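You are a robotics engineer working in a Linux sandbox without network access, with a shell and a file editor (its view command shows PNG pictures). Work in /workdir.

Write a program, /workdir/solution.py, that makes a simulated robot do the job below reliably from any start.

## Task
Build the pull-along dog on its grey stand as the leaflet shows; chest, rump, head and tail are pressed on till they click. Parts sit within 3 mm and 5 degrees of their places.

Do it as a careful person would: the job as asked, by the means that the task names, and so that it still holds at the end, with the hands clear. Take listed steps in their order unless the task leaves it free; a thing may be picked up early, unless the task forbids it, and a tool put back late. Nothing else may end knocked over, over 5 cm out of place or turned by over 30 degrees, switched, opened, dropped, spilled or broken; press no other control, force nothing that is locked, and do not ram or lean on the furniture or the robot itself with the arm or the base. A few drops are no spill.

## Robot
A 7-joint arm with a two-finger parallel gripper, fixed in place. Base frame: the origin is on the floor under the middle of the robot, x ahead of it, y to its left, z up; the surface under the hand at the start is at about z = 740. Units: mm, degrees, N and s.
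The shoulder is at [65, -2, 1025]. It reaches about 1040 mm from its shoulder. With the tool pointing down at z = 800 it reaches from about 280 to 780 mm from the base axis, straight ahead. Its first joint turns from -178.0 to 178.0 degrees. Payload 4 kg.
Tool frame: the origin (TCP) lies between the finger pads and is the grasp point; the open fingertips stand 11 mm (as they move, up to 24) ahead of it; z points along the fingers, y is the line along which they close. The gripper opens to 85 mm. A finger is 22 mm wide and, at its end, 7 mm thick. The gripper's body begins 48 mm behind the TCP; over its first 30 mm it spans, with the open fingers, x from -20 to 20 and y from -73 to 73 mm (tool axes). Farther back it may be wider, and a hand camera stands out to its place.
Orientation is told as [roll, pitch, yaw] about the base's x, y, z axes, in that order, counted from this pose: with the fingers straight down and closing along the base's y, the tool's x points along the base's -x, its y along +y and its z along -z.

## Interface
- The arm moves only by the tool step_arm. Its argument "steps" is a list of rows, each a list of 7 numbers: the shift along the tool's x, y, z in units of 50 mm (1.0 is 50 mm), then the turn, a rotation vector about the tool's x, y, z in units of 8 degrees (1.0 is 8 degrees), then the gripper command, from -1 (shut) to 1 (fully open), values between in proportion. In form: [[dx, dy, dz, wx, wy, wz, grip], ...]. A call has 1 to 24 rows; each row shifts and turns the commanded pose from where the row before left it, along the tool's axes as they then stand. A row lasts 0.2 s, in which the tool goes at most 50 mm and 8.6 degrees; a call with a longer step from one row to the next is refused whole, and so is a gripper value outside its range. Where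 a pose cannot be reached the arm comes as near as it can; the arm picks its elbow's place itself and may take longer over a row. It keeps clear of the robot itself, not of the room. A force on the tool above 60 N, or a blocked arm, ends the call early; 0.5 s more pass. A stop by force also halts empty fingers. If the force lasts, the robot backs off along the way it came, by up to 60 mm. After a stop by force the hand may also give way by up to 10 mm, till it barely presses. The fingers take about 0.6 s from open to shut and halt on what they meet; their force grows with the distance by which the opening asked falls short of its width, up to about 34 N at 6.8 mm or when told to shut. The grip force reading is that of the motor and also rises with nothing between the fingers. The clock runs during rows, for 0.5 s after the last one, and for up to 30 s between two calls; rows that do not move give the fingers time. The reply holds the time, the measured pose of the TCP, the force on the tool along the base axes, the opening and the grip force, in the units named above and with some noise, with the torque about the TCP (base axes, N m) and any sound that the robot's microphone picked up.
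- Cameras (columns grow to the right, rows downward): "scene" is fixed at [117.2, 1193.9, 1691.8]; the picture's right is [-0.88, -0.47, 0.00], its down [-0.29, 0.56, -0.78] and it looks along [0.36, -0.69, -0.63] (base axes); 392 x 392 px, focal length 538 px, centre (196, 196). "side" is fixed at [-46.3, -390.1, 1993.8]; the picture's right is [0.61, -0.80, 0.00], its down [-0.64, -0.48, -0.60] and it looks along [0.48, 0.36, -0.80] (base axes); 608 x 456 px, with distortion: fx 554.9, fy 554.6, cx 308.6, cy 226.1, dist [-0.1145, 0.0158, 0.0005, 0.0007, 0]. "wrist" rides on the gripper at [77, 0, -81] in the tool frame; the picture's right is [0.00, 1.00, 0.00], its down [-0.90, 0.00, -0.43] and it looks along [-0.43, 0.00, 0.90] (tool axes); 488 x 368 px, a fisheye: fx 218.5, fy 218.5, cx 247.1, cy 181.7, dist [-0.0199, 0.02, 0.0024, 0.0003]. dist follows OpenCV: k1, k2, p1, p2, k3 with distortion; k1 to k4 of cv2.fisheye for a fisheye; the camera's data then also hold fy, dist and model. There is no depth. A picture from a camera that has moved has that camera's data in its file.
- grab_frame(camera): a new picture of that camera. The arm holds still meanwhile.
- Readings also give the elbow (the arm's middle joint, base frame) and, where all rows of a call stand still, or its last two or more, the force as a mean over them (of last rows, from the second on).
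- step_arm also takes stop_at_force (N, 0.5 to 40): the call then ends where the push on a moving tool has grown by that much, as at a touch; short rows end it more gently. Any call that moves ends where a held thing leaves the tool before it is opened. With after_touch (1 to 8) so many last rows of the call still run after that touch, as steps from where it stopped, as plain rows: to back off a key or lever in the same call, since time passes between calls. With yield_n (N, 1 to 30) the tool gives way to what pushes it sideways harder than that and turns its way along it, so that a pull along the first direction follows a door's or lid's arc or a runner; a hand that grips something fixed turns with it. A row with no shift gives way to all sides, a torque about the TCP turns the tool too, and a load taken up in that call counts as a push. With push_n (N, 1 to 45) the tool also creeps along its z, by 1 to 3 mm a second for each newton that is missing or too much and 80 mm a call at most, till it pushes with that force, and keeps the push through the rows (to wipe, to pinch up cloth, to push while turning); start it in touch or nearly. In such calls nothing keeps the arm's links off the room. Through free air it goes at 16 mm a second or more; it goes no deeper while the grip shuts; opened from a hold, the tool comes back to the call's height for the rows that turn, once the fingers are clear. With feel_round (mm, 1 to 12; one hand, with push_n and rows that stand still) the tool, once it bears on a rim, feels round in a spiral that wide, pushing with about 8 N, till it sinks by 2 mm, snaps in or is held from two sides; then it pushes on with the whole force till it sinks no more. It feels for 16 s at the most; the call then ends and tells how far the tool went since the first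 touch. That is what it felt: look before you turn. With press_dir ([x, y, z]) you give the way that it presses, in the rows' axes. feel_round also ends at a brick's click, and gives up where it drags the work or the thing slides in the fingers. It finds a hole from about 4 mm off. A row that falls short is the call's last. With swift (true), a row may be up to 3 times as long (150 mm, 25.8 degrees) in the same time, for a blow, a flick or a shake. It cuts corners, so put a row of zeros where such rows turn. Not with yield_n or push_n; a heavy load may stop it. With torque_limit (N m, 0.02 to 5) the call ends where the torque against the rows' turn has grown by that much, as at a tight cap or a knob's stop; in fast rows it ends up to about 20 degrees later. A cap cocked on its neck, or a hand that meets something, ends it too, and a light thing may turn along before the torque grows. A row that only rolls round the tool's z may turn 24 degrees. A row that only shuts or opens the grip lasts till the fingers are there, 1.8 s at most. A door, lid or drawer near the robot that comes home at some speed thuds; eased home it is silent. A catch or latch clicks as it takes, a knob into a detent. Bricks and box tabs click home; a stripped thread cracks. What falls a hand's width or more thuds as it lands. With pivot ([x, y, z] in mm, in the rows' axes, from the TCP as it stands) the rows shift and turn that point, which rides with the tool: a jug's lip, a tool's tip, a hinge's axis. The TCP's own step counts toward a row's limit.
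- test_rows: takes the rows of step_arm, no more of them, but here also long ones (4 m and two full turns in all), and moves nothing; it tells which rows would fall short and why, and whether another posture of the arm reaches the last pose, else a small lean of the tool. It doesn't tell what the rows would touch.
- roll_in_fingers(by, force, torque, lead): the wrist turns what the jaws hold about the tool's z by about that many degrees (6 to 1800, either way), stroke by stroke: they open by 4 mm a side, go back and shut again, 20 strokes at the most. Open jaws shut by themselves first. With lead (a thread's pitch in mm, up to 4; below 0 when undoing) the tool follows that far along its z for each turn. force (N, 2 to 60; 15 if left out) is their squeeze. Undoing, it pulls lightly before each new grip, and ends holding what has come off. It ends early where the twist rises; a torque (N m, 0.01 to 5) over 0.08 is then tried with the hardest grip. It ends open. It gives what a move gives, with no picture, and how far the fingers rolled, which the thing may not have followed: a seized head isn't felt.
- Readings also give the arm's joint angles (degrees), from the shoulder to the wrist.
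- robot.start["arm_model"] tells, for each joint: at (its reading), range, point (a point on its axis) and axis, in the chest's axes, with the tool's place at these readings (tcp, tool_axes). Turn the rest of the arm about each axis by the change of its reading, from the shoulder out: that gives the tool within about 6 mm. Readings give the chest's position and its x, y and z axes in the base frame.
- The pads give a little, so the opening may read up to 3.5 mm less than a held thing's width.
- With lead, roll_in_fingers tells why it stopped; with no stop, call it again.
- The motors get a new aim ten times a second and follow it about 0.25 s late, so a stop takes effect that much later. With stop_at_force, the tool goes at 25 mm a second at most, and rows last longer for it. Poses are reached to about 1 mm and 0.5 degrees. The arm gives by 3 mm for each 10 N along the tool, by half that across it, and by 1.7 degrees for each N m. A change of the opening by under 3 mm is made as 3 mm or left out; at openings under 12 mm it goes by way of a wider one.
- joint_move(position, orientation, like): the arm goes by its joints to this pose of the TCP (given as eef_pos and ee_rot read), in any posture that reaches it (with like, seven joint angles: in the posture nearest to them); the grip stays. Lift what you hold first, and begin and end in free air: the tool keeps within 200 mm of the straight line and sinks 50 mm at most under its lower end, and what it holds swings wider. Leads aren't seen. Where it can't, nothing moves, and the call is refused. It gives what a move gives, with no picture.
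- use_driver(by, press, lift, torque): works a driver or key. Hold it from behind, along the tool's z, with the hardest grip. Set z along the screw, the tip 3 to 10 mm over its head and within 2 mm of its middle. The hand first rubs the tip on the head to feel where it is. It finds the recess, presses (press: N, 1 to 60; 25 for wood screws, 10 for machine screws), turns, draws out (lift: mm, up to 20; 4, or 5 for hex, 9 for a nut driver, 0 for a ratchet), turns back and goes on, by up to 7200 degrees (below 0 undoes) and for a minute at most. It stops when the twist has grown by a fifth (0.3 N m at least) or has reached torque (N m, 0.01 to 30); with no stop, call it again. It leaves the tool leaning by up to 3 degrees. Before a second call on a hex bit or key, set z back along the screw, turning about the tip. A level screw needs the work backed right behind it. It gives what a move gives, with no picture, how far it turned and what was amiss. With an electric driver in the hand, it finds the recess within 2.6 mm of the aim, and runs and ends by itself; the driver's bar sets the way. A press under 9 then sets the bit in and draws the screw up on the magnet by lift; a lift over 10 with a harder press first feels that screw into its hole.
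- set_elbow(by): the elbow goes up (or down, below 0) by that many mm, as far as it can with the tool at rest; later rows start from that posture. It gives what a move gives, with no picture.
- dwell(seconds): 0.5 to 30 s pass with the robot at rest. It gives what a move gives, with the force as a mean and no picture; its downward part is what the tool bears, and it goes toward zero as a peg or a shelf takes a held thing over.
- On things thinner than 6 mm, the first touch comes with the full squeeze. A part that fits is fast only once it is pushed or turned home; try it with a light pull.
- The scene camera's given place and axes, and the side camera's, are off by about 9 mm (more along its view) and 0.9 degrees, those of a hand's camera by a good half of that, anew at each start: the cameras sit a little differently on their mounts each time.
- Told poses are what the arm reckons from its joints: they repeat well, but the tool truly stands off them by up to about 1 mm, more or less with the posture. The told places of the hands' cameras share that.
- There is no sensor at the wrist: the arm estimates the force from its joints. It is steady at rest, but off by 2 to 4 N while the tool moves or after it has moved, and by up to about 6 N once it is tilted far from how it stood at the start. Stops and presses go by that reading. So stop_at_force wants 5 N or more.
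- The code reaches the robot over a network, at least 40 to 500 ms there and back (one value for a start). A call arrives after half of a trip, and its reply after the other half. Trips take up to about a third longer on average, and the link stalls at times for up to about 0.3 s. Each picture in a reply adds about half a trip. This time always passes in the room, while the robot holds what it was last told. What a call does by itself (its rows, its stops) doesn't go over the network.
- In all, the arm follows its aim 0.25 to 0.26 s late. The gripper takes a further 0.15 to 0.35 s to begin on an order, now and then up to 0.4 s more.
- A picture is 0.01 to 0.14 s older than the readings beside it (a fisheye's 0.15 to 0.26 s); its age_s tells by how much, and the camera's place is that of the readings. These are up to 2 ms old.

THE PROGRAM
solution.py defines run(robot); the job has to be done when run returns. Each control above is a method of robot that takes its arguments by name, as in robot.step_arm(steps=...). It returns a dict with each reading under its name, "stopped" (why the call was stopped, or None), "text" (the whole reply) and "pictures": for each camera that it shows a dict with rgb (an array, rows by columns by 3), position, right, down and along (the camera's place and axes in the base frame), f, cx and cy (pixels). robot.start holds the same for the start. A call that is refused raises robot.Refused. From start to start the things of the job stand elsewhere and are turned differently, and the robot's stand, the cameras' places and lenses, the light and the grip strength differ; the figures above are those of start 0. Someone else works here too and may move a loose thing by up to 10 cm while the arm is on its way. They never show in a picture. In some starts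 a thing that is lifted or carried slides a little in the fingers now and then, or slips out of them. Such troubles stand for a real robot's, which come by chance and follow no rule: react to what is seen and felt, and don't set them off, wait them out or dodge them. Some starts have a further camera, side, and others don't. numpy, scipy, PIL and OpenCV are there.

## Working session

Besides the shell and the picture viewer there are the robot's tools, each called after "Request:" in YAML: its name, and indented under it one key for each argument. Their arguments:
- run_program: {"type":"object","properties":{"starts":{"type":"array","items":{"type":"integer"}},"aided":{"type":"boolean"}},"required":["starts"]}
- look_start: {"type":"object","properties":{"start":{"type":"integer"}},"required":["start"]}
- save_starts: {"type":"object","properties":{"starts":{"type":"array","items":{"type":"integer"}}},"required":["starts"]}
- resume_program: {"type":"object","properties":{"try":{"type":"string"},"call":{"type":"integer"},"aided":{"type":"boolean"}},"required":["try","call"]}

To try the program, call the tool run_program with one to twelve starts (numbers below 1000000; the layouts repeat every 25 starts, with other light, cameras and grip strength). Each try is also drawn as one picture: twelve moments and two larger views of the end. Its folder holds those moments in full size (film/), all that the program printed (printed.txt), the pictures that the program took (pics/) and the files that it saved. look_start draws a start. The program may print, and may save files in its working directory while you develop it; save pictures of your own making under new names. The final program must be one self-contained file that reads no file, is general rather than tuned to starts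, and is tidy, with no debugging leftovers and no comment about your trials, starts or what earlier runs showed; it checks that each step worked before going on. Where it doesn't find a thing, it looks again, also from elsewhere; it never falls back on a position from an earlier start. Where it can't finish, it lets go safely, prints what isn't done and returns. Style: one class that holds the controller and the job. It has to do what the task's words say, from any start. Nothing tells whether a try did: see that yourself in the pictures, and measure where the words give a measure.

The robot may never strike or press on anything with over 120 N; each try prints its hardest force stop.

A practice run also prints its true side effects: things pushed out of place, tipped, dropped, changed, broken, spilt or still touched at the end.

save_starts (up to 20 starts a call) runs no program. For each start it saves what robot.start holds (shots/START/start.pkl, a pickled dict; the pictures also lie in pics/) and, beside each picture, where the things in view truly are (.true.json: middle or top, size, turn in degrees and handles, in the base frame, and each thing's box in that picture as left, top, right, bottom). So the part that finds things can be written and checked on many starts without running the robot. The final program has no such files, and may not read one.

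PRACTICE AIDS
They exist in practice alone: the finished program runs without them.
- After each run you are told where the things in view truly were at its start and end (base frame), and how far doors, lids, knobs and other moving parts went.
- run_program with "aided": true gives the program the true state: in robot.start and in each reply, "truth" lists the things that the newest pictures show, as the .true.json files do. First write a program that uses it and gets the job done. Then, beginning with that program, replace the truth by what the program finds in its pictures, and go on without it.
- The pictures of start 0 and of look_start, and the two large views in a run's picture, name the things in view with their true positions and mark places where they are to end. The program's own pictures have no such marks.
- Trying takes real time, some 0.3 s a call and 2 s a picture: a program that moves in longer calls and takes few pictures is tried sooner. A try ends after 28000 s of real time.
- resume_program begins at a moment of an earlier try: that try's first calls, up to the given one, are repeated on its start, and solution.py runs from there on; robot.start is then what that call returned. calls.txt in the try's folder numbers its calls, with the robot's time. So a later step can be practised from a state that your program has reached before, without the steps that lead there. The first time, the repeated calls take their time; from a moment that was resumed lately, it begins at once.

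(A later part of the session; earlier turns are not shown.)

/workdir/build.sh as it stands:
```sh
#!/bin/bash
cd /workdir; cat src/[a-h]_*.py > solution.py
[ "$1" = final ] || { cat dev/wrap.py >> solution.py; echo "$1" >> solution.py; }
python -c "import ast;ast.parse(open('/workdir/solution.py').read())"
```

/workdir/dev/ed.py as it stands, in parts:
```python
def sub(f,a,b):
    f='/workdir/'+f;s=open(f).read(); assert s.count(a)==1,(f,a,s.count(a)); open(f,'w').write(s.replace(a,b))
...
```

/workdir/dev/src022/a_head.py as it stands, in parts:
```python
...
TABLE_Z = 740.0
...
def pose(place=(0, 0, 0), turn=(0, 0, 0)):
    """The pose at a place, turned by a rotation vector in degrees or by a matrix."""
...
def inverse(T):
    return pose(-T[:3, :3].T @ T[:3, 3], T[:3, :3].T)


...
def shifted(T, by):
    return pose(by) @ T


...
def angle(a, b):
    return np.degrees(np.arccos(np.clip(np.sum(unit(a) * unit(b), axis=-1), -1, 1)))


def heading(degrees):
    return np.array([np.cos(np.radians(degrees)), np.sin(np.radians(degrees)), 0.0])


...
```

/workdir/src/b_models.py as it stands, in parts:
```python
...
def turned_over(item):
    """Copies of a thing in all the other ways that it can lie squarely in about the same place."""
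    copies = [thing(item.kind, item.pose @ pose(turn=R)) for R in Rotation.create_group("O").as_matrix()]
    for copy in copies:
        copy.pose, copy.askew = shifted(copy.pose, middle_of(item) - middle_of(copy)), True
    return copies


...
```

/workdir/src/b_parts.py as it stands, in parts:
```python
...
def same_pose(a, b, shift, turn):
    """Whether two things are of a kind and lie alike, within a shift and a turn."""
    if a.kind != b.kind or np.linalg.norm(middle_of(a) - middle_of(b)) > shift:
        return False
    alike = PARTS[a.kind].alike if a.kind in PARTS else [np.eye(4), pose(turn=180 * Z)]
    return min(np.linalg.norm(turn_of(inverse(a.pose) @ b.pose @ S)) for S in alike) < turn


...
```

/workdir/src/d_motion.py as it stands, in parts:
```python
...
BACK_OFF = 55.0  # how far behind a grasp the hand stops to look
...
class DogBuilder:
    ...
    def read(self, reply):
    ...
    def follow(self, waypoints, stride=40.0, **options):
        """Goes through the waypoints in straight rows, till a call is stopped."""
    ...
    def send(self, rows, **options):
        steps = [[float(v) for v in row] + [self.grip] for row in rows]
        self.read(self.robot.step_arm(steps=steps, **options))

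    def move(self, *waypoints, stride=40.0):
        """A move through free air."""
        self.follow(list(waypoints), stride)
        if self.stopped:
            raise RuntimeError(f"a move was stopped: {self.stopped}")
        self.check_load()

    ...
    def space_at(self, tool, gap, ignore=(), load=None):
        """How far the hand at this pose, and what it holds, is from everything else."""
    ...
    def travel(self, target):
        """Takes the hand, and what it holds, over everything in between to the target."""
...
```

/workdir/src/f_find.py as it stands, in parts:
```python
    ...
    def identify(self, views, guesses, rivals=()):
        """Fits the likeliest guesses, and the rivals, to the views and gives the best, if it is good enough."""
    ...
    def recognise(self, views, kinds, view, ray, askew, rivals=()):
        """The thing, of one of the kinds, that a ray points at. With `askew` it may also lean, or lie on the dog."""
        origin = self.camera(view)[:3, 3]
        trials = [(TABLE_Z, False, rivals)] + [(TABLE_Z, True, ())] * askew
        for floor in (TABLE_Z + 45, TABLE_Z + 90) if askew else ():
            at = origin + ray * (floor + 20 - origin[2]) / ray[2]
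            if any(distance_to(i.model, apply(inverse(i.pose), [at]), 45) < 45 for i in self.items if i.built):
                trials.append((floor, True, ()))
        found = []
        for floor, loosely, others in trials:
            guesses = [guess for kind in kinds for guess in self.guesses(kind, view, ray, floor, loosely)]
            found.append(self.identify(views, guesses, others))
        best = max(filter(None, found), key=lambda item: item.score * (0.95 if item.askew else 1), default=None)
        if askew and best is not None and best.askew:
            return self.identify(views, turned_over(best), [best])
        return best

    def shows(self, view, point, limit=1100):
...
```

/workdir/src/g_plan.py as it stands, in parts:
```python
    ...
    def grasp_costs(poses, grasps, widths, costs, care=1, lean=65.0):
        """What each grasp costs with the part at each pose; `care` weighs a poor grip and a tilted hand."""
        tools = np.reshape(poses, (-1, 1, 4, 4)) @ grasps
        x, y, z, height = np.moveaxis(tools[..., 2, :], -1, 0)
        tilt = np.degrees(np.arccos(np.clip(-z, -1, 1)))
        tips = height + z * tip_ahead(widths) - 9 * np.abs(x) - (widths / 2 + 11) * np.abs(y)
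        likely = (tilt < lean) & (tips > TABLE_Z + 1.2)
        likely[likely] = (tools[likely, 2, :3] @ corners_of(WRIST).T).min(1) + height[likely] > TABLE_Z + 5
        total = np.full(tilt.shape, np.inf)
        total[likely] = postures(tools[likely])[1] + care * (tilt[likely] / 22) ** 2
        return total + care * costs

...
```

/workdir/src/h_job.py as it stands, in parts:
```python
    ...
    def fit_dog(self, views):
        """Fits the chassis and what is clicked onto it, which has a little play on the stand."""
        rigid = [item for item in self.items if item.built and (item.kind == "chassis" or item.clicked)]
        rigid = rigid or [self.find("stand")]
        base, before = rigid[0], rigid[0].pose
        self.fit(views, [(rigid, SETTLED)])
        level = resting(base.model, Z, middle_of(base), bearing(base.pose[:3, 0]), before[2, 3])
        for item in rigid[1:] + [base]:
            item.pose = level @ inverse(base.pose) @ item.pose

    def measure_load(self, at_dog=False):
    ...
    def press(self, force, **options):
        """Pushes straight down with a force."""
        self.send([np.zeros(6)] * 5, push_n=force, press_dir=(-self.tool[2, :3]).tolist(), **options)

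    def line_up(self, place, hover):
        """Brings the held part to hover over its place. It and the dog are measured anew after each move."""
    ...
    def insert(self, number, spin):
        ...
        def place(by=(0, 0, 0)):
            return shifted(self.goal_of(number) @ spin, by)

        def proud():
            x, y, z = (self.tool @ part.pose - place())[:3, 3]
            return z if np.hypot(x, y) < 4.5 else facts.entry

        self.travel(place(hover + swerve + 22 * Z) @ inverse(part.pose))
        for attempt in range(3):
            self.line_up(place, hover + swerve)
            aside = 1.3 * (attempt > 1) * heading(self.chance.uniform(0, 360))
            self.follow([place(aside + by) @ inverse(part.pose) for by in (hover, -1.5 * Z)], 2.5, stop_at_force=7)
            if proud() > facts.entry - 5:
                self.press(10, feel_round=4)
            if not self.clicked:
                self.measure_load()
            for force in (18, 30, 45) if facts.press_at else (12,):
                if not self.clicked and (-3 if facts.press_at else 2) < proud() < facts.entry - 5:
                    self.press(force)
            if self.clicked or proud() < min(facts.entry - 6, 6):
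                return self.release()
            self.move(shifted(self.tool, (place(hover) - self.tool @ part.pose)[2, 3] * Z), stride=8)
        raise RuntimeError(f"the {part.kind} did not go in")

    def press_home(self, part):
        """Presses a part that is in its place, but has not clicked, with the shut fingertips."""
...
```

View /workdir/runs/026_start158/film.png

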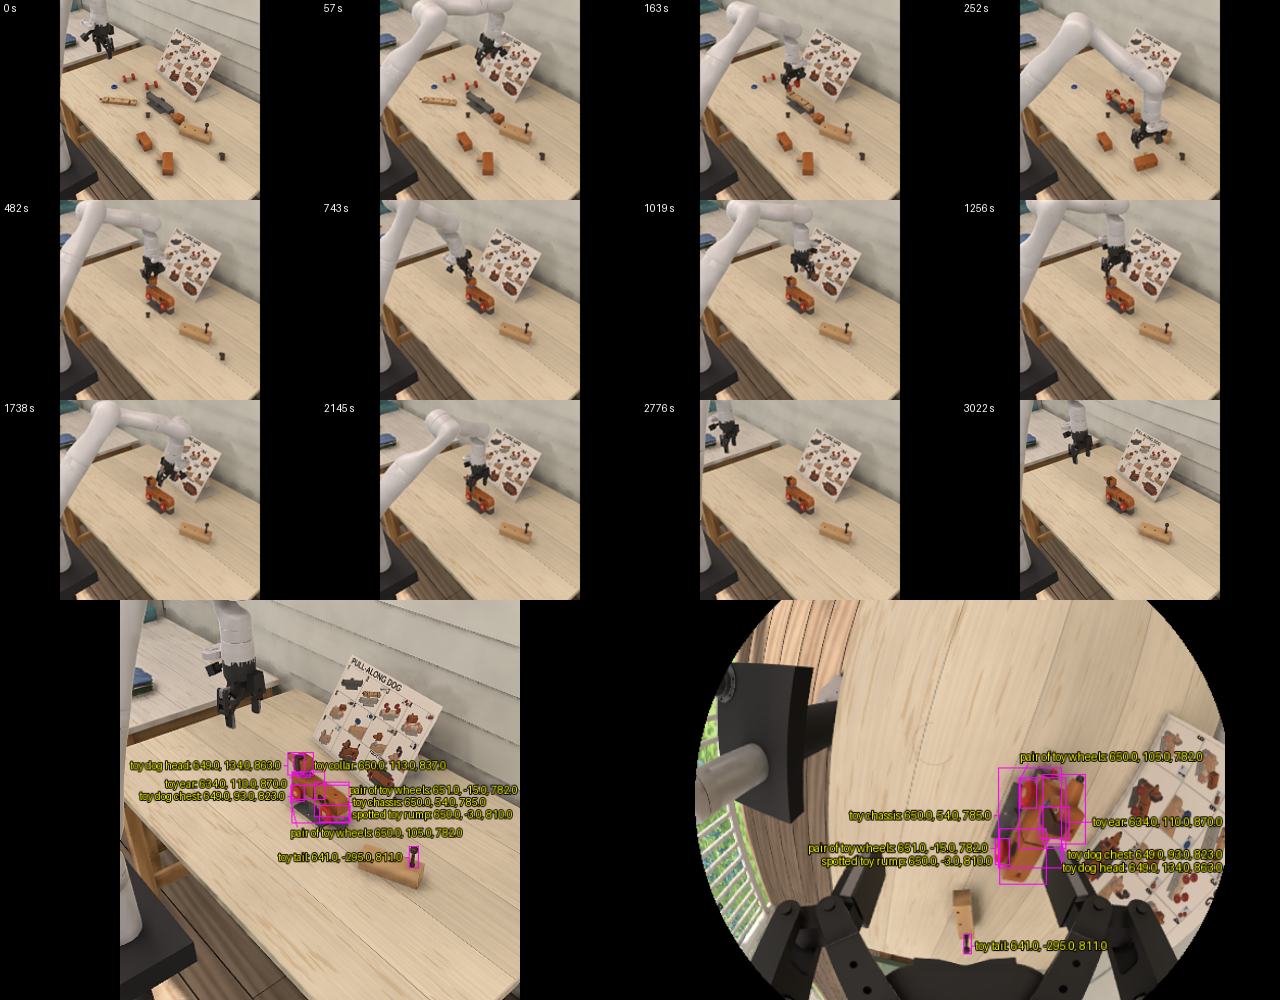

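```bash
cd /workdir && rm -rf dev/src026 && cp -r src dev/src026 && cat dev/ed.py && python - <<'E'
exec(open('/workdir/dev/ed.py').read())
sub('h_job', '''        for item in rigid[1:] + [base]:
            item.pose = level @ inverse(base.pose) @ item.pose
''', '''        for item in rigid[1:]:
            item.pose = level @ inverse(base.pose) @ item.pose
        base.pose = level
''')
sub('f_find', '''        if askew and best is not None and best.askew:
            return self.identify(views, turned_over(best), [best])
        return best
''', '''        if askew and best is not None and best.askew:
            best = self.identify(views, turned_over(best), [best])
        return found[0] if best and found[0] and same_pose(best, found[0], 3, 18) else best
''')
sub('h_job', '''        def proud():
            x, y, z = (self.tool @ part.pose - place())[:3, 3]
            return z if np.hypot(x, y) < 4.5 else facts.entry

        self.travel(place(hover + swerve + 22 * Z) @ inverse(part.pose))
        for attempt in range(3):
            self.line_up(place, hover + swerve)
            aside = 1.3 * (attempt > 1) * heading(self.chance.uniform(0, 360))
            self.follow([place(aside + by) @ inverse(part.pose) for by in (hover, -1.5 * Z)], 2.5, stop_at_force=7)
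            if proud() > facts.entry - 5:
                self.press(10, feel_round=4)
''', '''        def proud():
            x, y, z = (self.tool @ part.pose - place(aside))[:3, 3]
            return z if np.hypot(x, y) < 4.5 else facts.entry

        def dab():
            self.follow([place(aside + by) @ inverse(part.pose) for by in (hover, -1.5 * Z)], 2.5, stop_at_force=7)
            return proud() < facts.entry - 5

        self.travel(place(hover + swerve + 22 * Z) @ inverse(part.pose))
        for attempt in range(3):
            self.line_up(place, hover + swerve)
            start = self.chance.uniform(0, 360)
            if angle(self.tool[:3, 2], -Z) < 60:
                aside = 1.3 * (attempt > 1) * heading(start)
                if not dab():
                    self.press(10, feel_round=4)
            else:  # feeling round would work the part out of a sideways grip
                for aside in [0.8 * np.sqrt(i) * heading(start + 137.5 * i) for i in range(22)]:
                    if dab():
                        break
                    self.move(shifted(self.tool, 5 * Z))
''')
E
sed -n 116,121p src/g_plan.py; grep -n -E "shot|take tail|insert 9" runs/026_start165/log.txt | awk -F'[][ ]' '$2>575 && $2<612' | cut -c1-120; cat dev/state.py
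```

```text
def sub(f,a,b):
    f='/workdir/'+f;s=open(f).read(); assert s.count(a)==1,(f,a,s.count(a)); open(f,'w').write(s.replace(a,b))
def span(f,a,z,b):
    f='/workdir/'+f;s=open(f).read(); assert s.count(a)==1,(f,a,s.count(a)); i=s.index(a);j=s.index(z,i+1) if z else len(s); open(f,'w').write(s[:i]+b+s[j:])
            drag = [shifted(tool, f * (1 + behind) * by - 2 * Z) for f in np.linspace(0, 1, 9)]
            if (merit > most and any(space_between(pads, T, part.model, part.pose) < -1.5 for T in drag[:4])
                    and all(self.space_at(T, 0, [part]) > 1.5 for T in drag[::2])
                    and all(self.space_at(shifted(tool, 12 * Z) @ pose(-back * Z), 0) > 3 for back in (0, 20, BACK_OFF))):
                best, most = (tool, (1 + behind) * by), merit
        return best
301:[577 1006s]    shot 95 q [-32  39  40  62 -24  87 -70]
302:[583 1014s]    shot 96 q [-31  34  -6  64   3  82 -90]
303:[587 1019s]    shot 97 q [-10  33 -10  66   5  81 -93]
304:[591 1024s]    shot 98 q [  9  35 -18  65  10  82 -99]
305:[595 1029s]    shot 99 q [  30   37  -23   62   14   84 -103]
308:[602 1048s]    shot 100 q [-32  69 -55  52  41  86 123]
310:[602 1048s] take tail@[621.7 -84.7 747.7] e=0.79 T[18  0 51] 17.80
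312:[609 1057s]    shot 101 q [-33  69 -54  55  40  82 122]
314:[609 1057s] insert 9 T[0 0 0]
# python dev/state.py RUN shot -> code that preloads what the program believed after that shot
__name__='x'
exec(open('/workdir/dev/show.py').read())
c=shots(sys.argv[1])[int(sys.argv[2])]
print('STATE =',repr(([(k,T.round(5).tolist(),bool(h),bool(b),bool(a)) for k,T,h,b,a in c['after']],c['mount'].round(6).tolist())))
print('# call',c['call'],file=sys.stderr)Traceback (most recent call last):
  File "<stdin>", line 2, in <module>
  File "<string>", line 2, in sub
FileNotFoundError: [Errno 2] No such file or directory: '/workdir/h_job'
```

```bash
cd /workdir && python - <<'E'
exec(open('/workdir/dev/ed.py').read())
H,F,G='src/h_job.py','src/f_find.py','src/g_plan.py'
sub(H, '''        for item in rigid[1:] + [base]:
            item.pose = level @ inverse(base.pose) @ item.pose
''', '''        for item in rigid[1:]:
            item.pose = level @ inverse(base.pose) @ item.pose
        base.pose = level
''')
sub(F, '''        if askew and best is not None and best.askew:
            return self.identify(views, turned_over(best), [best])
        return best
''', '''        if askew and best is not None and best.askew:
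            best = self.identify(views, turned_over(best), [best])
        return found[0] if best and found[0] and same_pose(best, found[0], 3, 18) else best
''')
sub(H, '''        def proud():
            x, y, z = (self.tool @ part.pose - place())[:3, 3]
            return z if np.hypot(x, y) < 4.5 else facts.entry

        self.travel(place(hover + swerve + 22 * Z) @ inverse(part.pose))
        for attempt in range(3):
            self.line_up(place, hover + swerve)
            aside = 1.3 * (attempt > 1) * heading(self.chance.uniform(0, 360))
            self.follow([place(aside + by) @ inverse(part.pose) for by in (hover, -1.5 * Z)], 2.5, stop_at_force=7)
            if proud() > facts.entry - 5:
                self.press(10, feel_round=4)
''', '''        def proud():
            x, y, z = (self.tool @ part.pose - place(aside))[:3, 3]
            return z if np.hypot(x, y) < 4.5 else facts.entry

        def dab():
            self.follow([place(aside + by) @ inverse(part.pose) for by in (hover, -1.5 * Z)], 2.5, stop_at_force=7)
            return proud() < facts.entry - 5

        self.travel(place(hover + swerve + 22 * Z) @ inverse(part.pose))
        for attempt in range(3):
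            self.line_up(place, hover + swerve)
            start = self.chance.uniform(0, 360)
            if angle(self.tool[:3, 2], -Z) < 60:
                aside = 1.3 * (attempt > 1) * heading(start)
                if not dab():
                    self.press(10, feel_round=4)
            else:  # feeling round would work the part out of a sideways grip
                for aside in [0.8 * np.sqrt(i) * heading(start + 137.5 * i) for i in range(22)]:
                    if dab():
                        break
                    self.move(shifted(self.tool, 5 * Z))
''')
sub(G, '''            drag = [shifted(tool, f * (1 + behind) * by - 2 * Z) for f in np.linspace(0, 1, 9)]
''','''            drag = [shifted(tool, f * (1 + behind) * by - 2 * Z) for f in np.linspace(0, 1, 9)]
            descent = [shifted(tool, 12 * Z) @ pose(-back * Z) for back in (0, 20, BACK_OFF)]
''')
sub(G, '''all(self.space_at(shifted(tool, 12 * Z) @ pose(-back * Z), 0) > 3 for back in (0, 20, BACK_OFF))):''','''all(self.space_at(T, 0) > 3 for T in descent)):''')
E
awk 'length>120{print FILENAME": "FNR}' src/*.py; ./build.sh "$(python dev/state.py 026_start165 99)"
```

```text
# call 595
```

Request:
resume_program:
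  try: "runs/026_start165"
  call: 595

```text
start 165: the program ran to its end; ended at 1267 s after 141 calls; force stops 0; side effects: none; picture: runs/027_start165/film.png
truly, at the start (base frame, mm): toy chassis middle [552.0, 455.0, 755.0], turned 91.0 degrees; pair of toy wheels middle [711.0, 158.0, 762.0], turned -98.0 degrees; pair of toy wheels middle [642.0, 245.0, 762.0], turned -119.0 degrees; toy collar middle [542.0, 242.0, 745.0], turned -105.0 degrees; toy ear middle [681.0, 23.0, 767.0], turned 27.0 degrees; toy ear middle [756.0, -156.0, 746.0], turned -23.0 degrees; toy dog chest middle [394.0, -226.0, 760.0], turned -146.0 degrees; spotted toy rump middle [699.0, -387.0, 762.0], turned 107.0 degrees; toy dog head middle [626.0, -163.0, 761.0], turned -6.0 degrees; toy tail middle [790.0, -367.0, 811.0], turned -84.0 degrees
truly, at the end (base frame, mm): toy chassis middle [650.0, 54.0, 785.0], turned -90.0 degrees; pair of toy wheels middle [650.0, -14.0, 782.0], turned -90.0 degrees; pair of toy wheels middle [650.0, 105.0, 782.0], turned -90.0 degrees; toy collar middle [650.0, 113.0, 837.0], turned -46.0 degrees; toy ear middle [665.0, 109.0, 870.0], turned 90.0 degrees; toy ear middle [634.0, 110.0, 870.0], turned -91.0 degrees; toy dog chest middle [650.0, 93.0, 823.0], turned -90.0 degrees; spotted toy rump middle [650.0, -3.0, 810.0], turned -90.0 degrees; toy dog head middle [650.0, 134.0, 863.0], turned -90.0 degrees; toy tail middle [650.0, -21.0, 853.0], turned 123.0 degrees
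Setback: the tail shifted too far in the fingers
The dog is built.
```

```bash
cd /workdir && grep -v shot runs/027_start165/log.txt | sed -e "s/'press_dir': \[[^]]*\],//" -e 's/step_arm//' -e 's/gf=[0-9.]*//' | cut -c1-170 | head -70
```

```text
[0 0s] mount_part
[0 0s]   plan tail@[621.2 -85.5 747.9] e=0.70 w18 tip[-5  0 45] tilt 12>75 final=True 
[7 1049s]   reidentify [v] tail@[621.6 -84.7 747.7] e=0.80 -> tail@[621.6 -84.7 747.7] e=0.80 0.2s
[7 1049s] take tail@[621.6 -84.7 747.7] e=0.80 T[18  0 51] 17.80
[11 1056s]     3 {} p=[639.9, -107.7, 767.5] F=[0.8, 0.5, 0.2] gap=17.6  
[14 1058s]    held [ 0.4 -0.3  1.3] [ 0.1 -1.1  0.5] 0.78
[14 1058s] insert 9 T[0 0 0]
[19 1071s]    held [ 0.9 -0.7 -1.2] [ 0.1  0.9 -1. ] 0.61
[22 1074s]    held [-0.4  0.2  0.3] [-0.  -0.4  0.3] 0.62
[23 1077s]     14 {'stop_at_force': 7} p=[641.3, -37.3, 896.9] F=[-0.9, 2.2, 0.3] gap=17.6  stopped in row 12: TOUCH
[25 1080s]     9 {'stop_at_force': 7} p=[640.5, -36.5, 896.9] F=[-0.1, 3.0, -0.8] gap=17.6  stopped in row 7: TOUCH
[27 1083s]     9 {'stop_at_force': 7} p=[641.7, -36.7, 896.7] F=[-0.1, 2.8, -1.6] gap=17.6  stopped in row 7: TOUCH
[29 1086s]     9 {'stop_at_force': 7} p=[641.1, -35.5, 896.6] F=[0.3, 1.8, -1.5] gap=17.6  stopped in row 7: TOUCH
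[31 1088s]     10 {'stop_at_force': 7} p=[640.9, -38.2, 896.5] F=[-0.8, 2.6, -0.4] gap=17.6  stopped in row 8: TOUCH
[33 1091s]     10 {'stop_at_force': 7} p=[642.8, -35.5, 896.2] F=[0.1, 3.5, -0.7] gap=17.6  stopped in row 8: TOUCH
[35 1094s]     10 {'stop_at_force': 7} p=[639.7, -35.5, 896.0] F=[0.1, 2.6, -0.9] gap=17.6  stopped in row 9: TOUCH
[37 1097s]     10 {'stop_at_force': 7} p=[642.5, -38.5, 895.7] F=[-0.2, 2.1, -0.3] gap=17.6  stopped in row 8: TOUCH
[39 1100s]     10 {'stop_at_force': 7} p=[641.3, -34.1, 895.5] F=[0.3, 2.4, 0.8] gap=17.6  stopped in row 8: TOUCH
[41 1103s]     10 {'stop_at_force': 7} p=[639.3, -38.7, 894.7] F=[-0.3, 3.4, 0.2] gap=17.6  stopped in row 8: TOUCH
[43 1107s]     11 {'stop_at_force': 7} p=[644.5, -36.1, 894.1] F=[-0.2, 2.3, -0.3] gap=17.6  stopped in row 10: TOUCH
[45 1110s]     11 {'stop_at_force': 7} p=[639.7, -33.4, 893.4] F=[-0.5, 2.2, -1.8] gap=17.6  stopped in row 10: TOUCH
[47 1114s]     11 {'stop_at_force': 7} p=[641.4, -38.8, 892.6] F=[-0.1, 2.7, -0.9] gap=17.6  stopped in row 11: TOUCH
[49 1117s]     11 {'stop_at_force': 7} p=[642.9, -34.4, 891.3] F=[0.1, 1.9, -1.3] gap=17.6  stopped in row 11: TOUCH
[51 1118s]    held [ -0.2   1.7 -18.1] [ 0.1 23.6  2.6] 0.65 SLIDE
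[54 1120s]    held [-0.3 -0.1 -0.5] [0.3 1.2 0.2] 0.73
[54 1120s] PRINT Setback: the tail shifted too far in the fingers
[54 1120s] recover
[55 1122s]     3 {} p=[642.4, -35.0, 897.6] F=[-0.3, 1.1, -2.6] gap=17.6  
[56 1123s] put_down T[ 521 -204  747] T[ 521 -204  747]
[60 1131s]    held [ 0.  -0.2  0.4] [ 0.2 -0.2  0. ] 0.75
[64 1139s] inspect tail@[ 540.3 -196.7  747.9] e=0.75
[77 1159s]   reidentify [v v v] tail@[ 538.1 -197.2  747.6] e=0.84 -> tail@[ 538.1 -197.2  747.6] e=0.84 2.6s
[77 1159s] mount_part
[77 1159s] check_dog
[93 1190s]    seat ear 1.0
[93 1190s]    seat ear 1.7
[93 1190s]   plan tail@[ 538.1 -197.2  747.6] e=0.84 w18 tip[-5  0 45] tilt 12>75 final=True 
[99 1201s]   reidentify [v v v v] tail@[ 538.1 -197.2  747.5] e=0.84 -> tail@[ 538.1 -197.2  747.5] e=0.84 0.4s
[99 1201s] take tail@[ 538.1 -197.2  747.5] e=0.84 T[18  0 51] 17.80
[103 1208s]     3 {} p=[565.5, -186.6, 767.7] F=[-0.1, 1.5, 0.9] gap=17.6  
[106 1210s]    held [-0.5 -0.2  0.1] [ 0.1 -0.3  0.3] 0.63
[106 1210s] insert 9 T[0 0 0]
[111 1219s]    held [-0.4 -0.1  0.1] [0.1 0.2 0. ] 0.8
[114 1222s]    held [-0.3  0.2 -0.2] [-0.1  0.1 -0.4] 0.75
[115 1225s]     14 {'stop_at_force': 7} p=[641.3, -37.3, 894.0] F=[-0.7, 2.6, -1.4] gap=17.6  stopped in row 12: TOUCH
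[119 1230s]    held [0.2 1.  0.1] [-0.3  0.5 -1.1] 0.7
[119 1230s]    proud [0.2 0.3 0.2]
[120 1231s]     5 {'push_n': 18, 'press_dir': [-0.97, 0.01, 0.26]} p=[641.2, -36.5, 883.1] F=[-1.5, 2.1, 18.1] gap=17.6  heard: snap
[120 1231s]    proud [ 1.6  1.  -1.2]
[123 1236s] check_dog
[139 1263s]    seat ear 1.0
[139 1263s]    seat ear 1.4
[141 1267s] PRINT The dog is built.
[141 1267s] mount [-1.8 -4.7 -1.9] [ 0.5  0.  -0.2] cpu 12.690743092
[141 1267s] items stand@[650.3  44.1 760.8] leaflet@[939.3 117.  872.6] block@[ 785.1 -318.1  764.7] chassis@[650.6  54.  785.3] wheels@[650.5 104.7 782.3] wheels@[650.6 
```

```bash
cd /workdir && grep -E "shot" runs/027_start165/log.txt | head -16 | cut -c1-60 | tr '\n' ';'; python dev/show.py 027_start165 3:held:200 4:held:200 15:held:200 3r:held:200 4r:held:200 15r:held:200
```

```text
[7 1049s]    shot 0 q [-32  69 -54  51  40  86 124];[14 1058s]    shot 1 q [-33  69 -55  55  41  83 122];[19 1071s]    shot 2 q [-52  58 -31  89 -58  61 -46];[22 1074s]    shot 3 q [-52  61 -31  90 -59  60 -43];[51 1118s]    shot 4 q [-51  64 -30  89 -59  59 -41];[54 1120s]    shot 5 q [-51  63 -30  89 -59  59 -41];[60 1131s]    shot 6 q [ -18   41   13   96  -29   39 -109];[69 1146s]    shot 7 q [-33  45  -1  86 -18  54 -66];[73 1152s]    shot 8 q [-29  55 -14  65  12  76  -6];[77 1159s]    shot 9 q [-28  48 -28  88  41  60  53];[84 1174s]    shot 10 q [16 45 -4 64 19 74 70];[88 1181s]    shot 11 q [ 9 44 11 61 -8 74  5];[93 1190s]    shot 12 q [  2  45  23  65 -32  78 -62];[99 1201s]    shot 13 q [-12  52   8  69   1  69  36];[106 1210s]    shot 14 q [-12  52   8  72   1  66  37];[111 1219s]    shot 15 q [-60  65 -47  89 -44  52 127];
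```

View /workdir/dev/m.png

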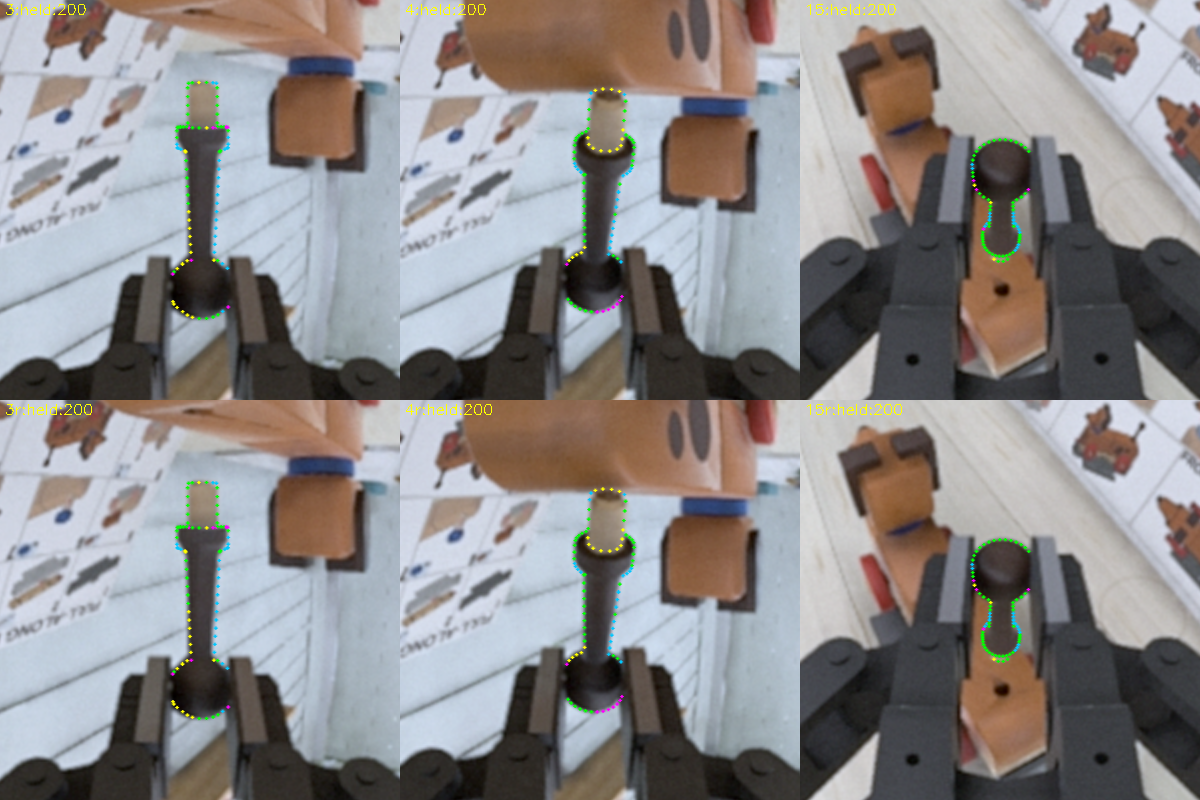

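```bash
cd /workdir && python - <<'E'
exec(open('/workdir/dev/ed.py').read())
H,F,G='src/h_job.py','src/f_find.py','src/g_plan.py'
sub(G,'''        likely = (tilt < lean) & (tips > TABLE_Z + 1.2)
''','''        likely = (tilt < lean) & (tips > TABLE_Z + 1.2) & (x > -0.91)  # from under the hand the camera sees badly
''')
sub(H,'for i in range(22)]','for i in range(8)]')
E
awk 'length>120{print FILENAME": "FNR}' src/*.py; ./build.sh; cat dev/tchain.py | head -30; timeout 550 python dev/tchain.py 9 2>&1 | tail -20 | cut -c1-200
```

```text
src=open('/workdir/dev/tplan.py').read().split("    out=f'{n}'")[0]+"    return v\n"
exec(src)
def job(a):
    num,iu=a;kind=STEPS[num][0];up=PARTS[kind].rests[iu];out=f'{kind} {up.round(1)}'
    for spot,yaw in (((440,-186),-53),((720,330),20),((700,-380),110)):
        v=one(109);v.find('stand').built=True
        for k in range(num):
            p=v.choose(STEPS[k][0]);p.pose=v.goal_of(k);p.built=True
        part=v.choose(kind);v.items=[i for i in v.items if i.built or i is part or i.kind=='leaflet']
        part.pose=resting(part.model,up,spot,yaw);out+=' |'
        for k in range(6):
            st=v.plan(part,list(v.goal_of(num)@PARTS[kind].alike))
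            if st is None: out+=' NONE';break
            g,w,tg,fin=st.grasp,st.width,st.target,st.last;tl=lambda P:round(angle((P@g)[:3,2],-Z))
            out+=f' {w:.0f}:{tl(part.pose)}>{tl(tg)}'+('' if fin else 'xyz'[np.argmax(abs(tg[2,:3]))]+'-+'[int(tg[2,np.argmax(abs(tg[2,:3]))]>0)]);part.pose=tg if fin else st.rest
            if fin: break
    return out
import multiprocessing as mp
nums=[int(a) for a in sys.argv[1:]] or (0,1,3,4,5,6,8,9)
with mp.Pool(2) as p:
    for o in p.imap(job,[(n,i) for n in nums for i in range(len(PARTS[STEPS[n][0]].rests))]): print(o,flush=True)
tail [1. 0. 0.] | 18:12>75 | 18:12>75 | 18:18>18x+ 18:12>75
```

```bash
cd /workdir && ./build.sh "DROP = {'tail'}" && tail -1 solution.py
```

```text
DROP = {'tail'}
```

Request:
run_program:
  starts: [140,133,164,154,155,156]

```text
start 140: the program ran to its end; ended at 921 s after 542 calls; force stops 0; side effects: none; picture: runs/028_start140/film.png
truly, at the start (base frame, mm): toy chassis middle [552.0, 455.0, 755.0], turned 91.0 degrees; pair of toy wheels middle [711.0, 158.0, 762.0], turned -98.0 degrees; pair of toy wheels middle [642.0, 245.0, 762.0], turned -119.0 degrees; toy collar middle [542.0, 242.0, 745.0], turned -105.0 degrees; toy ear middle [681.0, 23.0, 767.0], turned 27.0 degrees; toy ear middle [756.0, -156.0, 746.0], turned -23.0 degrees; toy dog chest middle [394.0, -226.0, 760.0], turned -146.0 degrees; spotted toy rump middle [699.0, -387.0, 762.0], turned 107.0 degrees; toy dog head middle [626.0, -163.0, 761.0], turned -6.0 degrees; toy tail middle [790.0, -367.0, 811.0], turned -84.0 degrees
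truly, at the end (base frame, mm): toy chassis middle [650.0, 54.0, 785.0], turned -91.0 degrees; pair of toy wheels middle [650.0, -15.0, 782.0], turned -91.0 degrees; pair of toy wheels middle [651.0, 105.0, 782.0], turned -91.0 degrees; toy collar middle [651.0, 113.0, 837.0], turned 124.0 degrees; toy ear middle [667.0, 109.0, 870.0], turned 91.0 degrees; toy ear middle [636.0, 110.0, 870.0], turned -91.0 degrees; toy dog chest middle [651.0, 93.0, 823.0], turned -91.0 degrees; spotted toy rump middle [649.0, -3.0, 810.0], turned -91.0 degrees; toy dog head middle [651.0, 134.0, 863.0], turned -91.0 degrees; toy tail middle [649.0, -21.0, 853.0], turned 15.0 degrees
Setback: test drop of the tail
The dog is built.

start 133: the program ran to its end; ended at 1427 s after 780 calls; force stops 0; side effects: none; picture: runs/028_start133/film.png
truly, at the start (base frame, mm): toy chassis middle [491.0, 215.0, 755.0], turned -49.0 degrees; pair of toy wheels middle [721.0, 206.0, 762.0], turned -108.0 degrees; pair of toy wheels middle [667.0, 361.0, 762.0], turned -104.0 degrees; toy collar middle [557.0, 354.0, 745.0], turned -24.0 degrees; toy ear middle [548.0, 18.0, 746.0], turned 141.0 degrees; toy ear middle [622.0, -413.0, 746.0], turned 134.0 degrees; toy dog chest middle [394.0, -292.0, 760.0], turned -131.0 degrees; spotted toy rump middle [409.0, -132.0, 762.0], turned 78.0 degrees; toy dog head middle [636.0, -100.0, 761.0], turned -84.0 degrees; toy tail middle [641.0, -295.0, 811.0], turned -68.0 degrees; peg block middle [623.0, -248.0, 765.0], turned -68.0 degrees
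truly, at the end (base frame, mm): toy chassis middle [650.0, 54.0, 785.0], turned -90.0 degrees; pair of toy wheels middle [651.0, 106.0, 782.0], turned -90.0 degrees; pair of toy wheels middle [652.0, -14.0, 782.0], turned -90.0 degrees; toy collar middle [651.0, 113.0, 837.0], turned -84.0 degrees; toy ear middle [635.0, 110.0, 870.0], turned -90.0 degrees; toy ear middle [666.0, 110.0, 870.0], turned 91.0 degrees; toy dog chest middle [650.0, 93.0, 823.0], turned -90.0 degrees; spotted toy rump middle [651.0, -3.0, 810.0], turned -90.0 degrees; toy dog head middle [650.0, 134.0, 863.0], turned -89.0 degrees; toy tail middle [651.0, -21.0, 853.0], turned -4.0 degrees; peg block middle [623.0, -248.0, 765.0], turned -68.0 degrees
Setback: the chest could not be brought into a fitting grasp
Setback: test drop of the tail
The dog is built.

start 164: the program ran to its end; ended at 1118 s after 600 calls; force stops 0; side effects: none; picture: runs/028_start164/film.png
truly, at the start (base frame, mm): toy chassis middle [439.0, 150.0, 755.0], turned 89.0 degrees; pair of toy wheels middle [722.0, 222.0, 762.0], turned -92.0 degrees; pair of toy wheels middle [567.0, 189.0, 762.0], turned -80.0 degrees; toy collar middle [743.0, 320.0, 745.0], turned -130.0 degrees; toy ear middle [740.0, -262.0, 746.0], turned 174.0 degrees; toy ear middle [553.0, 8.0, 747.0], turned 154.0 degrees; toy dog chest middle [768.0, -453.0, 760.0], turned 82.0 degrees; spotted toy rump middle [447.0, -219.0, 762.0], turned -169.0 degrees; toy dog head middle [581.0, -135.0, 761.0], turned 168.0 degrees; toy tail middle [570.0, -425.0, 811.0], turned -99.0 degrees
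truly, at the end (base frame, mm): toy chassis middle [600.0, 54.0, 785.0], turned -91.0 degrees; pair of toy wheels middle [600.0, -15.0, 782.0], turned -91.0 degrees; pair of toy wheels middle [601.0, 105.0, 782.0], turned -91.0 degrees; toy collar middle [602.0, 113.0, 837.0], turned -81.0 degrees; toy ear middle [617.0, 109.0, 870.0], turned 89.0 degrees; toy ear middle [586.0, 110.0, 870.0], turned -91.0 degrees; toy dog chest middle [601.0, 93.0, 823.0], turned -91.0 degrees; spotted toy rump middle [599.0, -3.0, 810.0], turned -91.0 degrees; toy dog head middle [602.0, 134.0, 863.0], turned -91.0 degrees; toy tail middle [599.0, -21.0, 853.0], turned 45.0 degrees; pull-along dog leaflet middle [892.0, 38.0, 873.0], turned -89.0 degrees
Setback: the fingers did not close rightly on the chest
Setback: the collar slipped out of the fingers
Setback: test drop of the tail
The dog is built.

start 154: the program ran to its end; ended at 1001 s after 557 calls; force stops 0; side effects: none; picture: runs/028_start154/film.png
truly, at the start (base frame, mm): toy chassis middle [670.0, 524.0, 755.0], turned 29.0 degrees; pair of toy wheels middle [640.0, 279.0, 762.0], turned -91.0 degrees; pair of toy wheels middle [613.0, 389.0, 762.0], turned -57.0 degrees; toy collar middle [661.0, 184.0, 745.0], turned 58.0 degrees; toy ear middle [698.0, 21.0, 746.0], turned -55.0 degrees; toy ear middle [754.0, -24.0, 746.0], turned -57.0 degrees; toy dog chest middle [447.0, 119.0, 760.0], turned -118.0 degrees; spotted toy rump middle [454.0, -279.0, 762.0], turned -167.0 degrees; toy dog head middle [883.0, -162.0, 761.0], turned 141.0 degrees; toy tail middle [594.0, -195.0, 811.0], turned -122.0 degrees; peg block middle [621.0, -153.0, 765.0], turned -122.0 degrees
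truly, at the end (base frame, mm): toy chassis middle [601.0, 104.0, 785.0], turned -90.0 degrees; pair of toy wheels middle [601.0, 155.0, 782.0], turned -90.0 degrees; pair of toy wheels middle [601.0, 36.0, 782.0], turned -90.0 degrees; toy collar middle [601.0, 164.0, 837.0], turned -45.0 degrees; toy ear middle [585.0, 160.0, 870.0], turned -91.0 degrees; toy ear middle [616.0, 159.0, 870.0], turned 89.0 degrees; toy dog chest middle [601.0, 143.0, 823.0], turned -90.0 degrees; spotted toy rump middle [600.0, 47.0, 810.0], turned -90.0 degrees; toy dog head middle [601.0, 184.0, 863.0], turned -91.0 degrees; toy tail middle [600.0, 29.0, 853.0], turned -41.0 degrees; peg block middle [621.0, -153.0, 765.0], turned -122.0 degrees
Setback: test drop of the tail
The dog is built.

start 155: the program ran to its end; ended at 1665 s after 807 calls; force stops 0; side effects: none; picture: runs/028_start155/film.png
truly, at the start (base frame, mm): toy chassis middle [511.0, 540.0, 755.0], turned -116.0 degrees; pair of toy wheels middle [697.0, 323.0, 762.0], turned -60.0 degrees; pair of toy wheels middle [567.0, 365.0, 762.0], turned -51.0 degrees; toy collar middle [377.0, 222.0, 745.0], turned -146.0 degrees; toy ear middle [666.0, 194.0, 746.0], turned -43.0 degrees; toy ear middle [606.0, 43.0, 746.0], turned 136.0 degrees; toy dog chest middle [739.0, -196.0, 760.0], turned 81.0 degrees; spotted toy rump middle [751.0, -36.0, 762.0], turned 63.0 degrees; toy dog head middle [476.0, 73.0, 761.0], turned -85.0 degrees; toy tail middle [661.0, -243.0, 811.0], turned -82.0 degrees; peg block middle [655.0, -194.0, 765.0], turned -82.0 degrees
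truly, at the end (base frame, mm): toy chassis middle [601.0, 204.0, 785.0], turned -90.0 degrees; pair of toy wheels middle [602.0, 255.0, 782.0], turned -90.0 degrees; pair of toy wheels middle [600.0, 135.0, 782.0], turned -91.0 degrees; toy collar middle [601.0, 263.0, 837.0], turned -163.0 degrees; toy ear middle [585.0, 259.0, 870.0], turned -91.0 degrees; toy ear middle [616.0, 259.0, 870.0], turned 90.0 degrees; toy dog chest middle [601.0, 243.0, 823.0], turned -90.0 degrees; spotted toy rump middle [600.0, 147.0, 810.0], turned -90.0 degrees; toy dog head middle [601.0, 284.0, 863.0], turned -90.0 degrees; toy tail middle [600.0, 129.0, 853.0], turned -149.0 degrees; peg block middle [655.0, -194.0, 765.0], turned -82.0 degrees
Setback: the ear slipped out of the fingers
Setback: the ear slipped out of the fingers
Setback: test drop of the tail
The dog is built.

start 156: the program ran to its end; ended at 1029 s after 601 calls; force stops 0; side effects: none; picture: runs/028_start156/film.png
truly, at the start (base frame, mm): toy chassis middle [438.0, 330.0, 755.0], turned -92.0 degrees; pair of toy wheels middle [603.0, 116.0, 762.0], turned -109.0 degrees; pair of toy wheels middle [682.0, 252.0, 762.0], turned -88.0 degrees; toy collar middle [834.0, 369.0, 745.0], turned -88.0 degrees; toy ear middle [764.0, -354.0, 746.0], turned -33.0 degrees; toy ear middle [575.0, -446.0, 746.0], turned -110.0 degrees; toy dog chest middle [483.0, 104.0, 760.0], turned -46.0 degrees; spotted toy rump middle [451.0, -358.0, 762.0], turned -94.0 degrees; toy dog head middle [626.0, -154.0, 761.0], turned 43.0 degrees; toy tail middle [618.0, -377.0, 811.0], turned -73.0 degrees; peg block middle [604.0, -329.0, 765.0], turned -73.0 degrees
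truly, at the end (base frame, mm): toy chassis middle [600.0, 3.0, 785.0], turned -90.0 degrees; pair of toy wheels middle [601.0, 54.0, 782.0], turned -90.0 degrees; pair of toy wheels middle [600.0, -65.0, 782.0], turned -90.0 degrees; toy collar middle [601.0, 62.0, 837.0], turned 166.0 degrees; toy ear middle [585.0, 58.0, 870.0], turned -90.0 degrees; toy ear middle [616.0, 58.0, 870.0], turned 89.0 degrees; toy dog chest middle [600.0, 42.0, 823.0], turned -90.0 degrees; spotted toy rump middle [600.0, -54.0, 810.0], turned -90.0 degrees; toy dog head middle [601.0, 83.0, 863.0], turned -91.0 degrees; toy tail middle [600.0, -72.0, 853.0], turned -75.0 degrees; peg block middle [604.0, -329.0, 765.0], turned -73.0 degrees; pull-along dog leaflet middle [885.0, 35.0, 873.0], turned -97.0 degrees
Setback: the fingers did not close rightly on the ear
Setback: test drop of the tail
The dog is built.
```

```bash
cd /workdir && f(){ n=$(grep -n "$2" runs/$1/log.txt | head -1 | cut -d: -f1); sed -n "$((n-$3)),$((n+$4))p" runs/$1/log.txt | grep -v -E "survey|  held|step_arm3 .*gf=[0-9.]* $XX\$" | sed -e 's/ q \[.*//' | cut -c1-175; }; echo 133; f 028_start133 "could not be brought" 75 0 | grep -v -E "shot" | head -44; echo 164; XX=zz f 028_start164 "did not close" 8 14; echo 156; XX=zz f 028_start156 "did not close" 8 14
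```

```text
133
[220 384s]   reidentify [v v v] chest@[ 471.5 -329.5  758.9] e=0.71 -> chest@[ 471.5 -329.5  758.9] e=0.71 4.2s
[220 384s]   plan chest@[ 471.5 -329.5  758.9] e=0.71 w14 tip[20  5 52] tilt 45>45 final=False 
[227 406s]   reidentify [v] chest@[ 469.8 -331.3  759.1] e=0.52 -> chest@[ 469.8 -331.3  759.1] e=0.52 0.5s
[227 406s] inspect chest@[ 469.8 -331.3  759.1] e=0.52
[240 426s]   reidentify [v v v] chest@[ 471.3 -329.6  758.8] e=0.71 -> chest@[ 471.3 -329.6  758.8] e=0.71 4.5s
[240 426s]   plan chest@[ 471.3 -329.6  758.8] e=0.71 w14 tip[20  5 52] tilt 45>45 final=False 
[247 447s]   reidentify [v] chest@[ 469.8 -331.5  758.9] e=0.50 -> chest@[ 469.8 -331.5  758.9] e=0.50 0.3s
[247 447s] inspect chest@[ 469.8 -331.5  758.9] e=0.50
[260 467s]   reidentify [v v v] chest@[ 471.4 -329.6  758.9] e=0.68 -> chest@[ 471.4 -329.6  758.9] e=0.68 4.2s
[260 467s]   plan chest@[ 471.4 -329.6  758.9] e=0.68 w14 tip[20  5 52] tilt 45>45 final=False 
[267 488s]   reidentify [v] chest@[ 470.  -331.   758.9] e=0.49 -> chest@[ 470.  -331.   758.9] e=0.49 0.4s
[267 488s] inspect chest@[ 470.  -331.   758.9] e=0.49
[280 508s]   reidentify [v v v] chest@[ 471.3 -329.5  759.1] e=0.70 -> chest@[ 471.3 -329.5  759.1] e=0.70 5.2s
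[280 508s]   plan chest@[ 471.3 -329.5  759.1] e=0.70 w14 tip[20  5 52] tilt 45>45 final=False 
[287 529s]   reidentify [v] chest@[ 470.  -330.9  759.1] e=0.51 -> chest@[ 470.  -330.9  759.1] e=0.51 0.4s
[287 529s] inspect chest@[ 470.  -330.9  759.1] e=0.51
[300 550s]   reidentify [v v v] chest@[ 471.5 -329.5  759.1] e=0.68 -> chest@[ 471.5 -329.5  759.1] e=0.68 5.2s
[300 550s]   plan chest@[ 471.5 -329.5  759.1] e=0.68 w14 tip[20  5 52] tilt 45>45 final=False 
[307 572s]   reidentify [v] chest@[ 470.1 -330.7  759. ] e=0.52 -> chest@[ 470.1 -330.7  759. ] e=0.52 0.3s
[307 572s] inspect chest@[ 470.1 -330.7  759. ] e=0.52
[320 592s]   reidentify [v v v] chest@[ 471.2 -329.4  758.9] e=0.70 -> chest@[ 471.2 -329.4  758.9] e=0.70 6.1s
[320 592s]   plan chest@[ 471.2 -329.4  758.9] e=0.70 w14 tip[20  5 52] tilt 45>45 final=False 
[327 614s]   reidentify [v] chest@[ 469.9 -331.1  759. ] e=0.52 -> chest@[ 469.9 -331.1  759. ] e=0.52 0.5s
[327 614s] inspect chest@[ 469.9 -331.1  759. ] e=0.52
[340 636s]   reidentify [v v v] chest@[ 471.3 -329.5  759.1] e=0.69 -> chest@[ 471.3 -329.5  759.1] e=0.69 4.3s
[340 636s]   plan chest@[ 471.3 -329.5  759.1] e=0.69 w14 tip[20  5 52] tilt 45>45 final=False 
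[347 657s]   reidentify [v] chest@[ 470.  -331.1  759. ] e=0.52 -> chest@[ 470.  -331.1  759. ] e=0.52 0.4s
[347 657s] inspect chest@[ 470.  -331.1  759. ] e=0.52
[360 677s]   reidentify [v v v] chest@[ 471.3 -329.6  759. ] e=0.69 -> chest@[ 471.3 -329.6  759. ] e=0.69 4.2s
[360 677s]   plan chest@[ 471.3 -329.6  759. ] e=0.69 w14 tip[20  5 52] tilt 45>45 final=False 
[367 698s]   reidentify [v] chest@[ 470.1 -330.9  759.1] e=0.51 -> chest@[ 470.1 -330.9  759.1] e=0.51 0.4s
[367 698s] inspect chest@[ 470.1 -330.9  759.1] e=0.51
[380 718s]   reidentify [v v v] chest@[ 471.2 -329.4  758.9] e=0.72 -> chest@[ 471.2 -329.4  758.9] e=0.72 4.0s
[380 718s]   plan chest@[ 471.2 -329.4  758.9] e=0.72 w14 tip[20  5 52] tilt 45>45 final=False 
[387 739s]   reidentify [v] chest@[ 469.9 -330.9  759. ] e=0.53 -> chest@[ 469.9 -330.9  759. ] e=0.53 0.4s
[387 739s] inspect chest@[ 469.9 -330.9  759. ] e=0.53
[400 759s]   reidentify [v v v] chest@[ 471.4 -329.5  759. ] e=0.69 -> chest@[ 471.4 -329.5  759. ] e=0.69 5.6s
[400 759s] PRINT Setback: the chest could not be brought into a fitting grasp
164
[142 266s]    shot 28
[142 266s]    seat wheels 2.1
[142 266s] mount_part
[142 266s]   plan chest@[ 768.9 -453.6  759.8] e=0.82 w56 tip[-27  -5  23] tilt 30>30 final=False 
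[149 284s]    shot 29
[149 284s]   reidentify [v] chest@[ 769.4 -455.6  758.7] e=0.68 -> chest@[ 769.4 -455.6  758.7] e=0.68 0.4s
[149 284s] take chest@[ 769.4 -455.6  758.7] e=0.68 T[-36 -22  18] 56.04
[153 292s]     step_arm3 {} p=[757.1, -417.3, 780.4] F=[-0.3, 0.5, -0.3] gap=44.1 gf=25.5 
[153 292s] PRINT Setback: the fingers did not close rightly on the chest
[153 292s] recover
[156 296s] mount_part
[156 296s] check_dog
[161 305s]    shot 30
[165 312s]    shot 31
[169 320s]    shot 32
[169 320s]    seat wheels 1.2
[169 320s]    seat wheels 0.9
[169 320s]   plan chest@[ 769.4 -455.6  758.7] e=0.68 w56 tip[-27  -5  23] tilt 30>30 final=False 
[174 330s]    shot 33
[174 330s]   reidentify [v] chest@[ 772.8 -459.6  758.7] e=0.68 -> chest@[ 788.9 -458.1  759.1] e=0.87 0.5s
[174 330s]   plan chest@[ 788.9 -458.1  759.1] e=0.87 w44 tip[-3  7 22] tilt 45>45 final=False 
[179 340s]    shot 34
[179 340s]   reidentify [v v] chest@[ 789.2 -458.   758. ] e=0.84 -> chest@[ 789.2 -458.   758. ] e=0.84 0.7s
156
[321 535s]     step_arm5 {'push_n': 18, 'press_dir': [0.5, 0.01, 0.87]} p=[601.1, 69.8, 873.3] F=[-3.9, -0.7, 17.1] gap=40.0 gf=42.7 heard: snap
[321 535s]    proud [ 0.2 -0.3 -0.3]
[324 541s] mount_part
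[324 541s]   plan ear@[ 762.6 -354.   745.9] e=0.95 w48 tip[  0   4 -15] tilt 15>3 final=False 
[330 558s]    shot 58
[330 558s]   reidentify [v] ear@[ 763.6 -354.4  745.7] e=0.87 -> ear@[ 763.6 -354.4  745.7] e=0.87 0.4s
[330 558s] take ear@[ 763.6 -354.4  745.7] e=0.87 T[ 5 23 -6] 48.48
[334 565s]     step_arm3 {} p=[763.0, -352.9, 787.1] F=[0.8, 3.5, 1.5] gap=0.0 gf=34.8 stopped in row 1: the held thing left the tool; the commanded pose is now the measured o
[334 565s] PRINT Setback: the fingers did not close rightly on the ear
[334 565s] recover
[337 570s] mount_part
[337 570s] check_dog
[342 578s]    shot 59
[346 585s]    shot 60
[350 592s]    shot 61
[350 592s]   plan ear@[ 763.6 -354.4  745.7] e=0.87 w48 tip[  0   4 -15] tilt 15>3 final=False 
[358 609s]    shot 62
[358 609s]   reidentify [v] ear@[ 764.2 -355.1  745.7] e=0.87 -> ear@[ 767.4 -371.9  746. ] e=0.86 0.4s
[358 609s]   plan ear@[ 767.4 -371.9  746. ] e=0.86 w48 tip[ -1   5 -15] tilt 20>20 final=False 
[363 618s]    shot 63
[363 618s]   reidentify [v v] ear@[ 767.5 -371.8  746.1] e=0.87 -> ear@[ 767.5 -371.8  746.1] e=0.87 0.5s
[363 618s] take ear@[ 767.5 -371.8  746.1] e=0.87 T[12 20 -7] 48.48
[367 625s]     step_arm3 {} p=[761.5, -367.6, 764.7] F=[1.0, 2.8, -1.9] gap=49.1 gf=42.7 
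```

```bash
cd /workdir && grep -E "^\[(220|227) .*shot" runs/028_start133/log.txt | cut -c1-40; a=$(grep -E "^\[227 .*shot" runs/028_start133/log.txt | awk '{print $4}'); python dev/show.py 028_start133 $((a-1)):chest:260 $a:chest:260 ${a}r:chest:400
```

```text
[220 384s]    shot 45 q [-43  45  10  84
[227 406s]    shot 46 q [-11  54  -7  88
```

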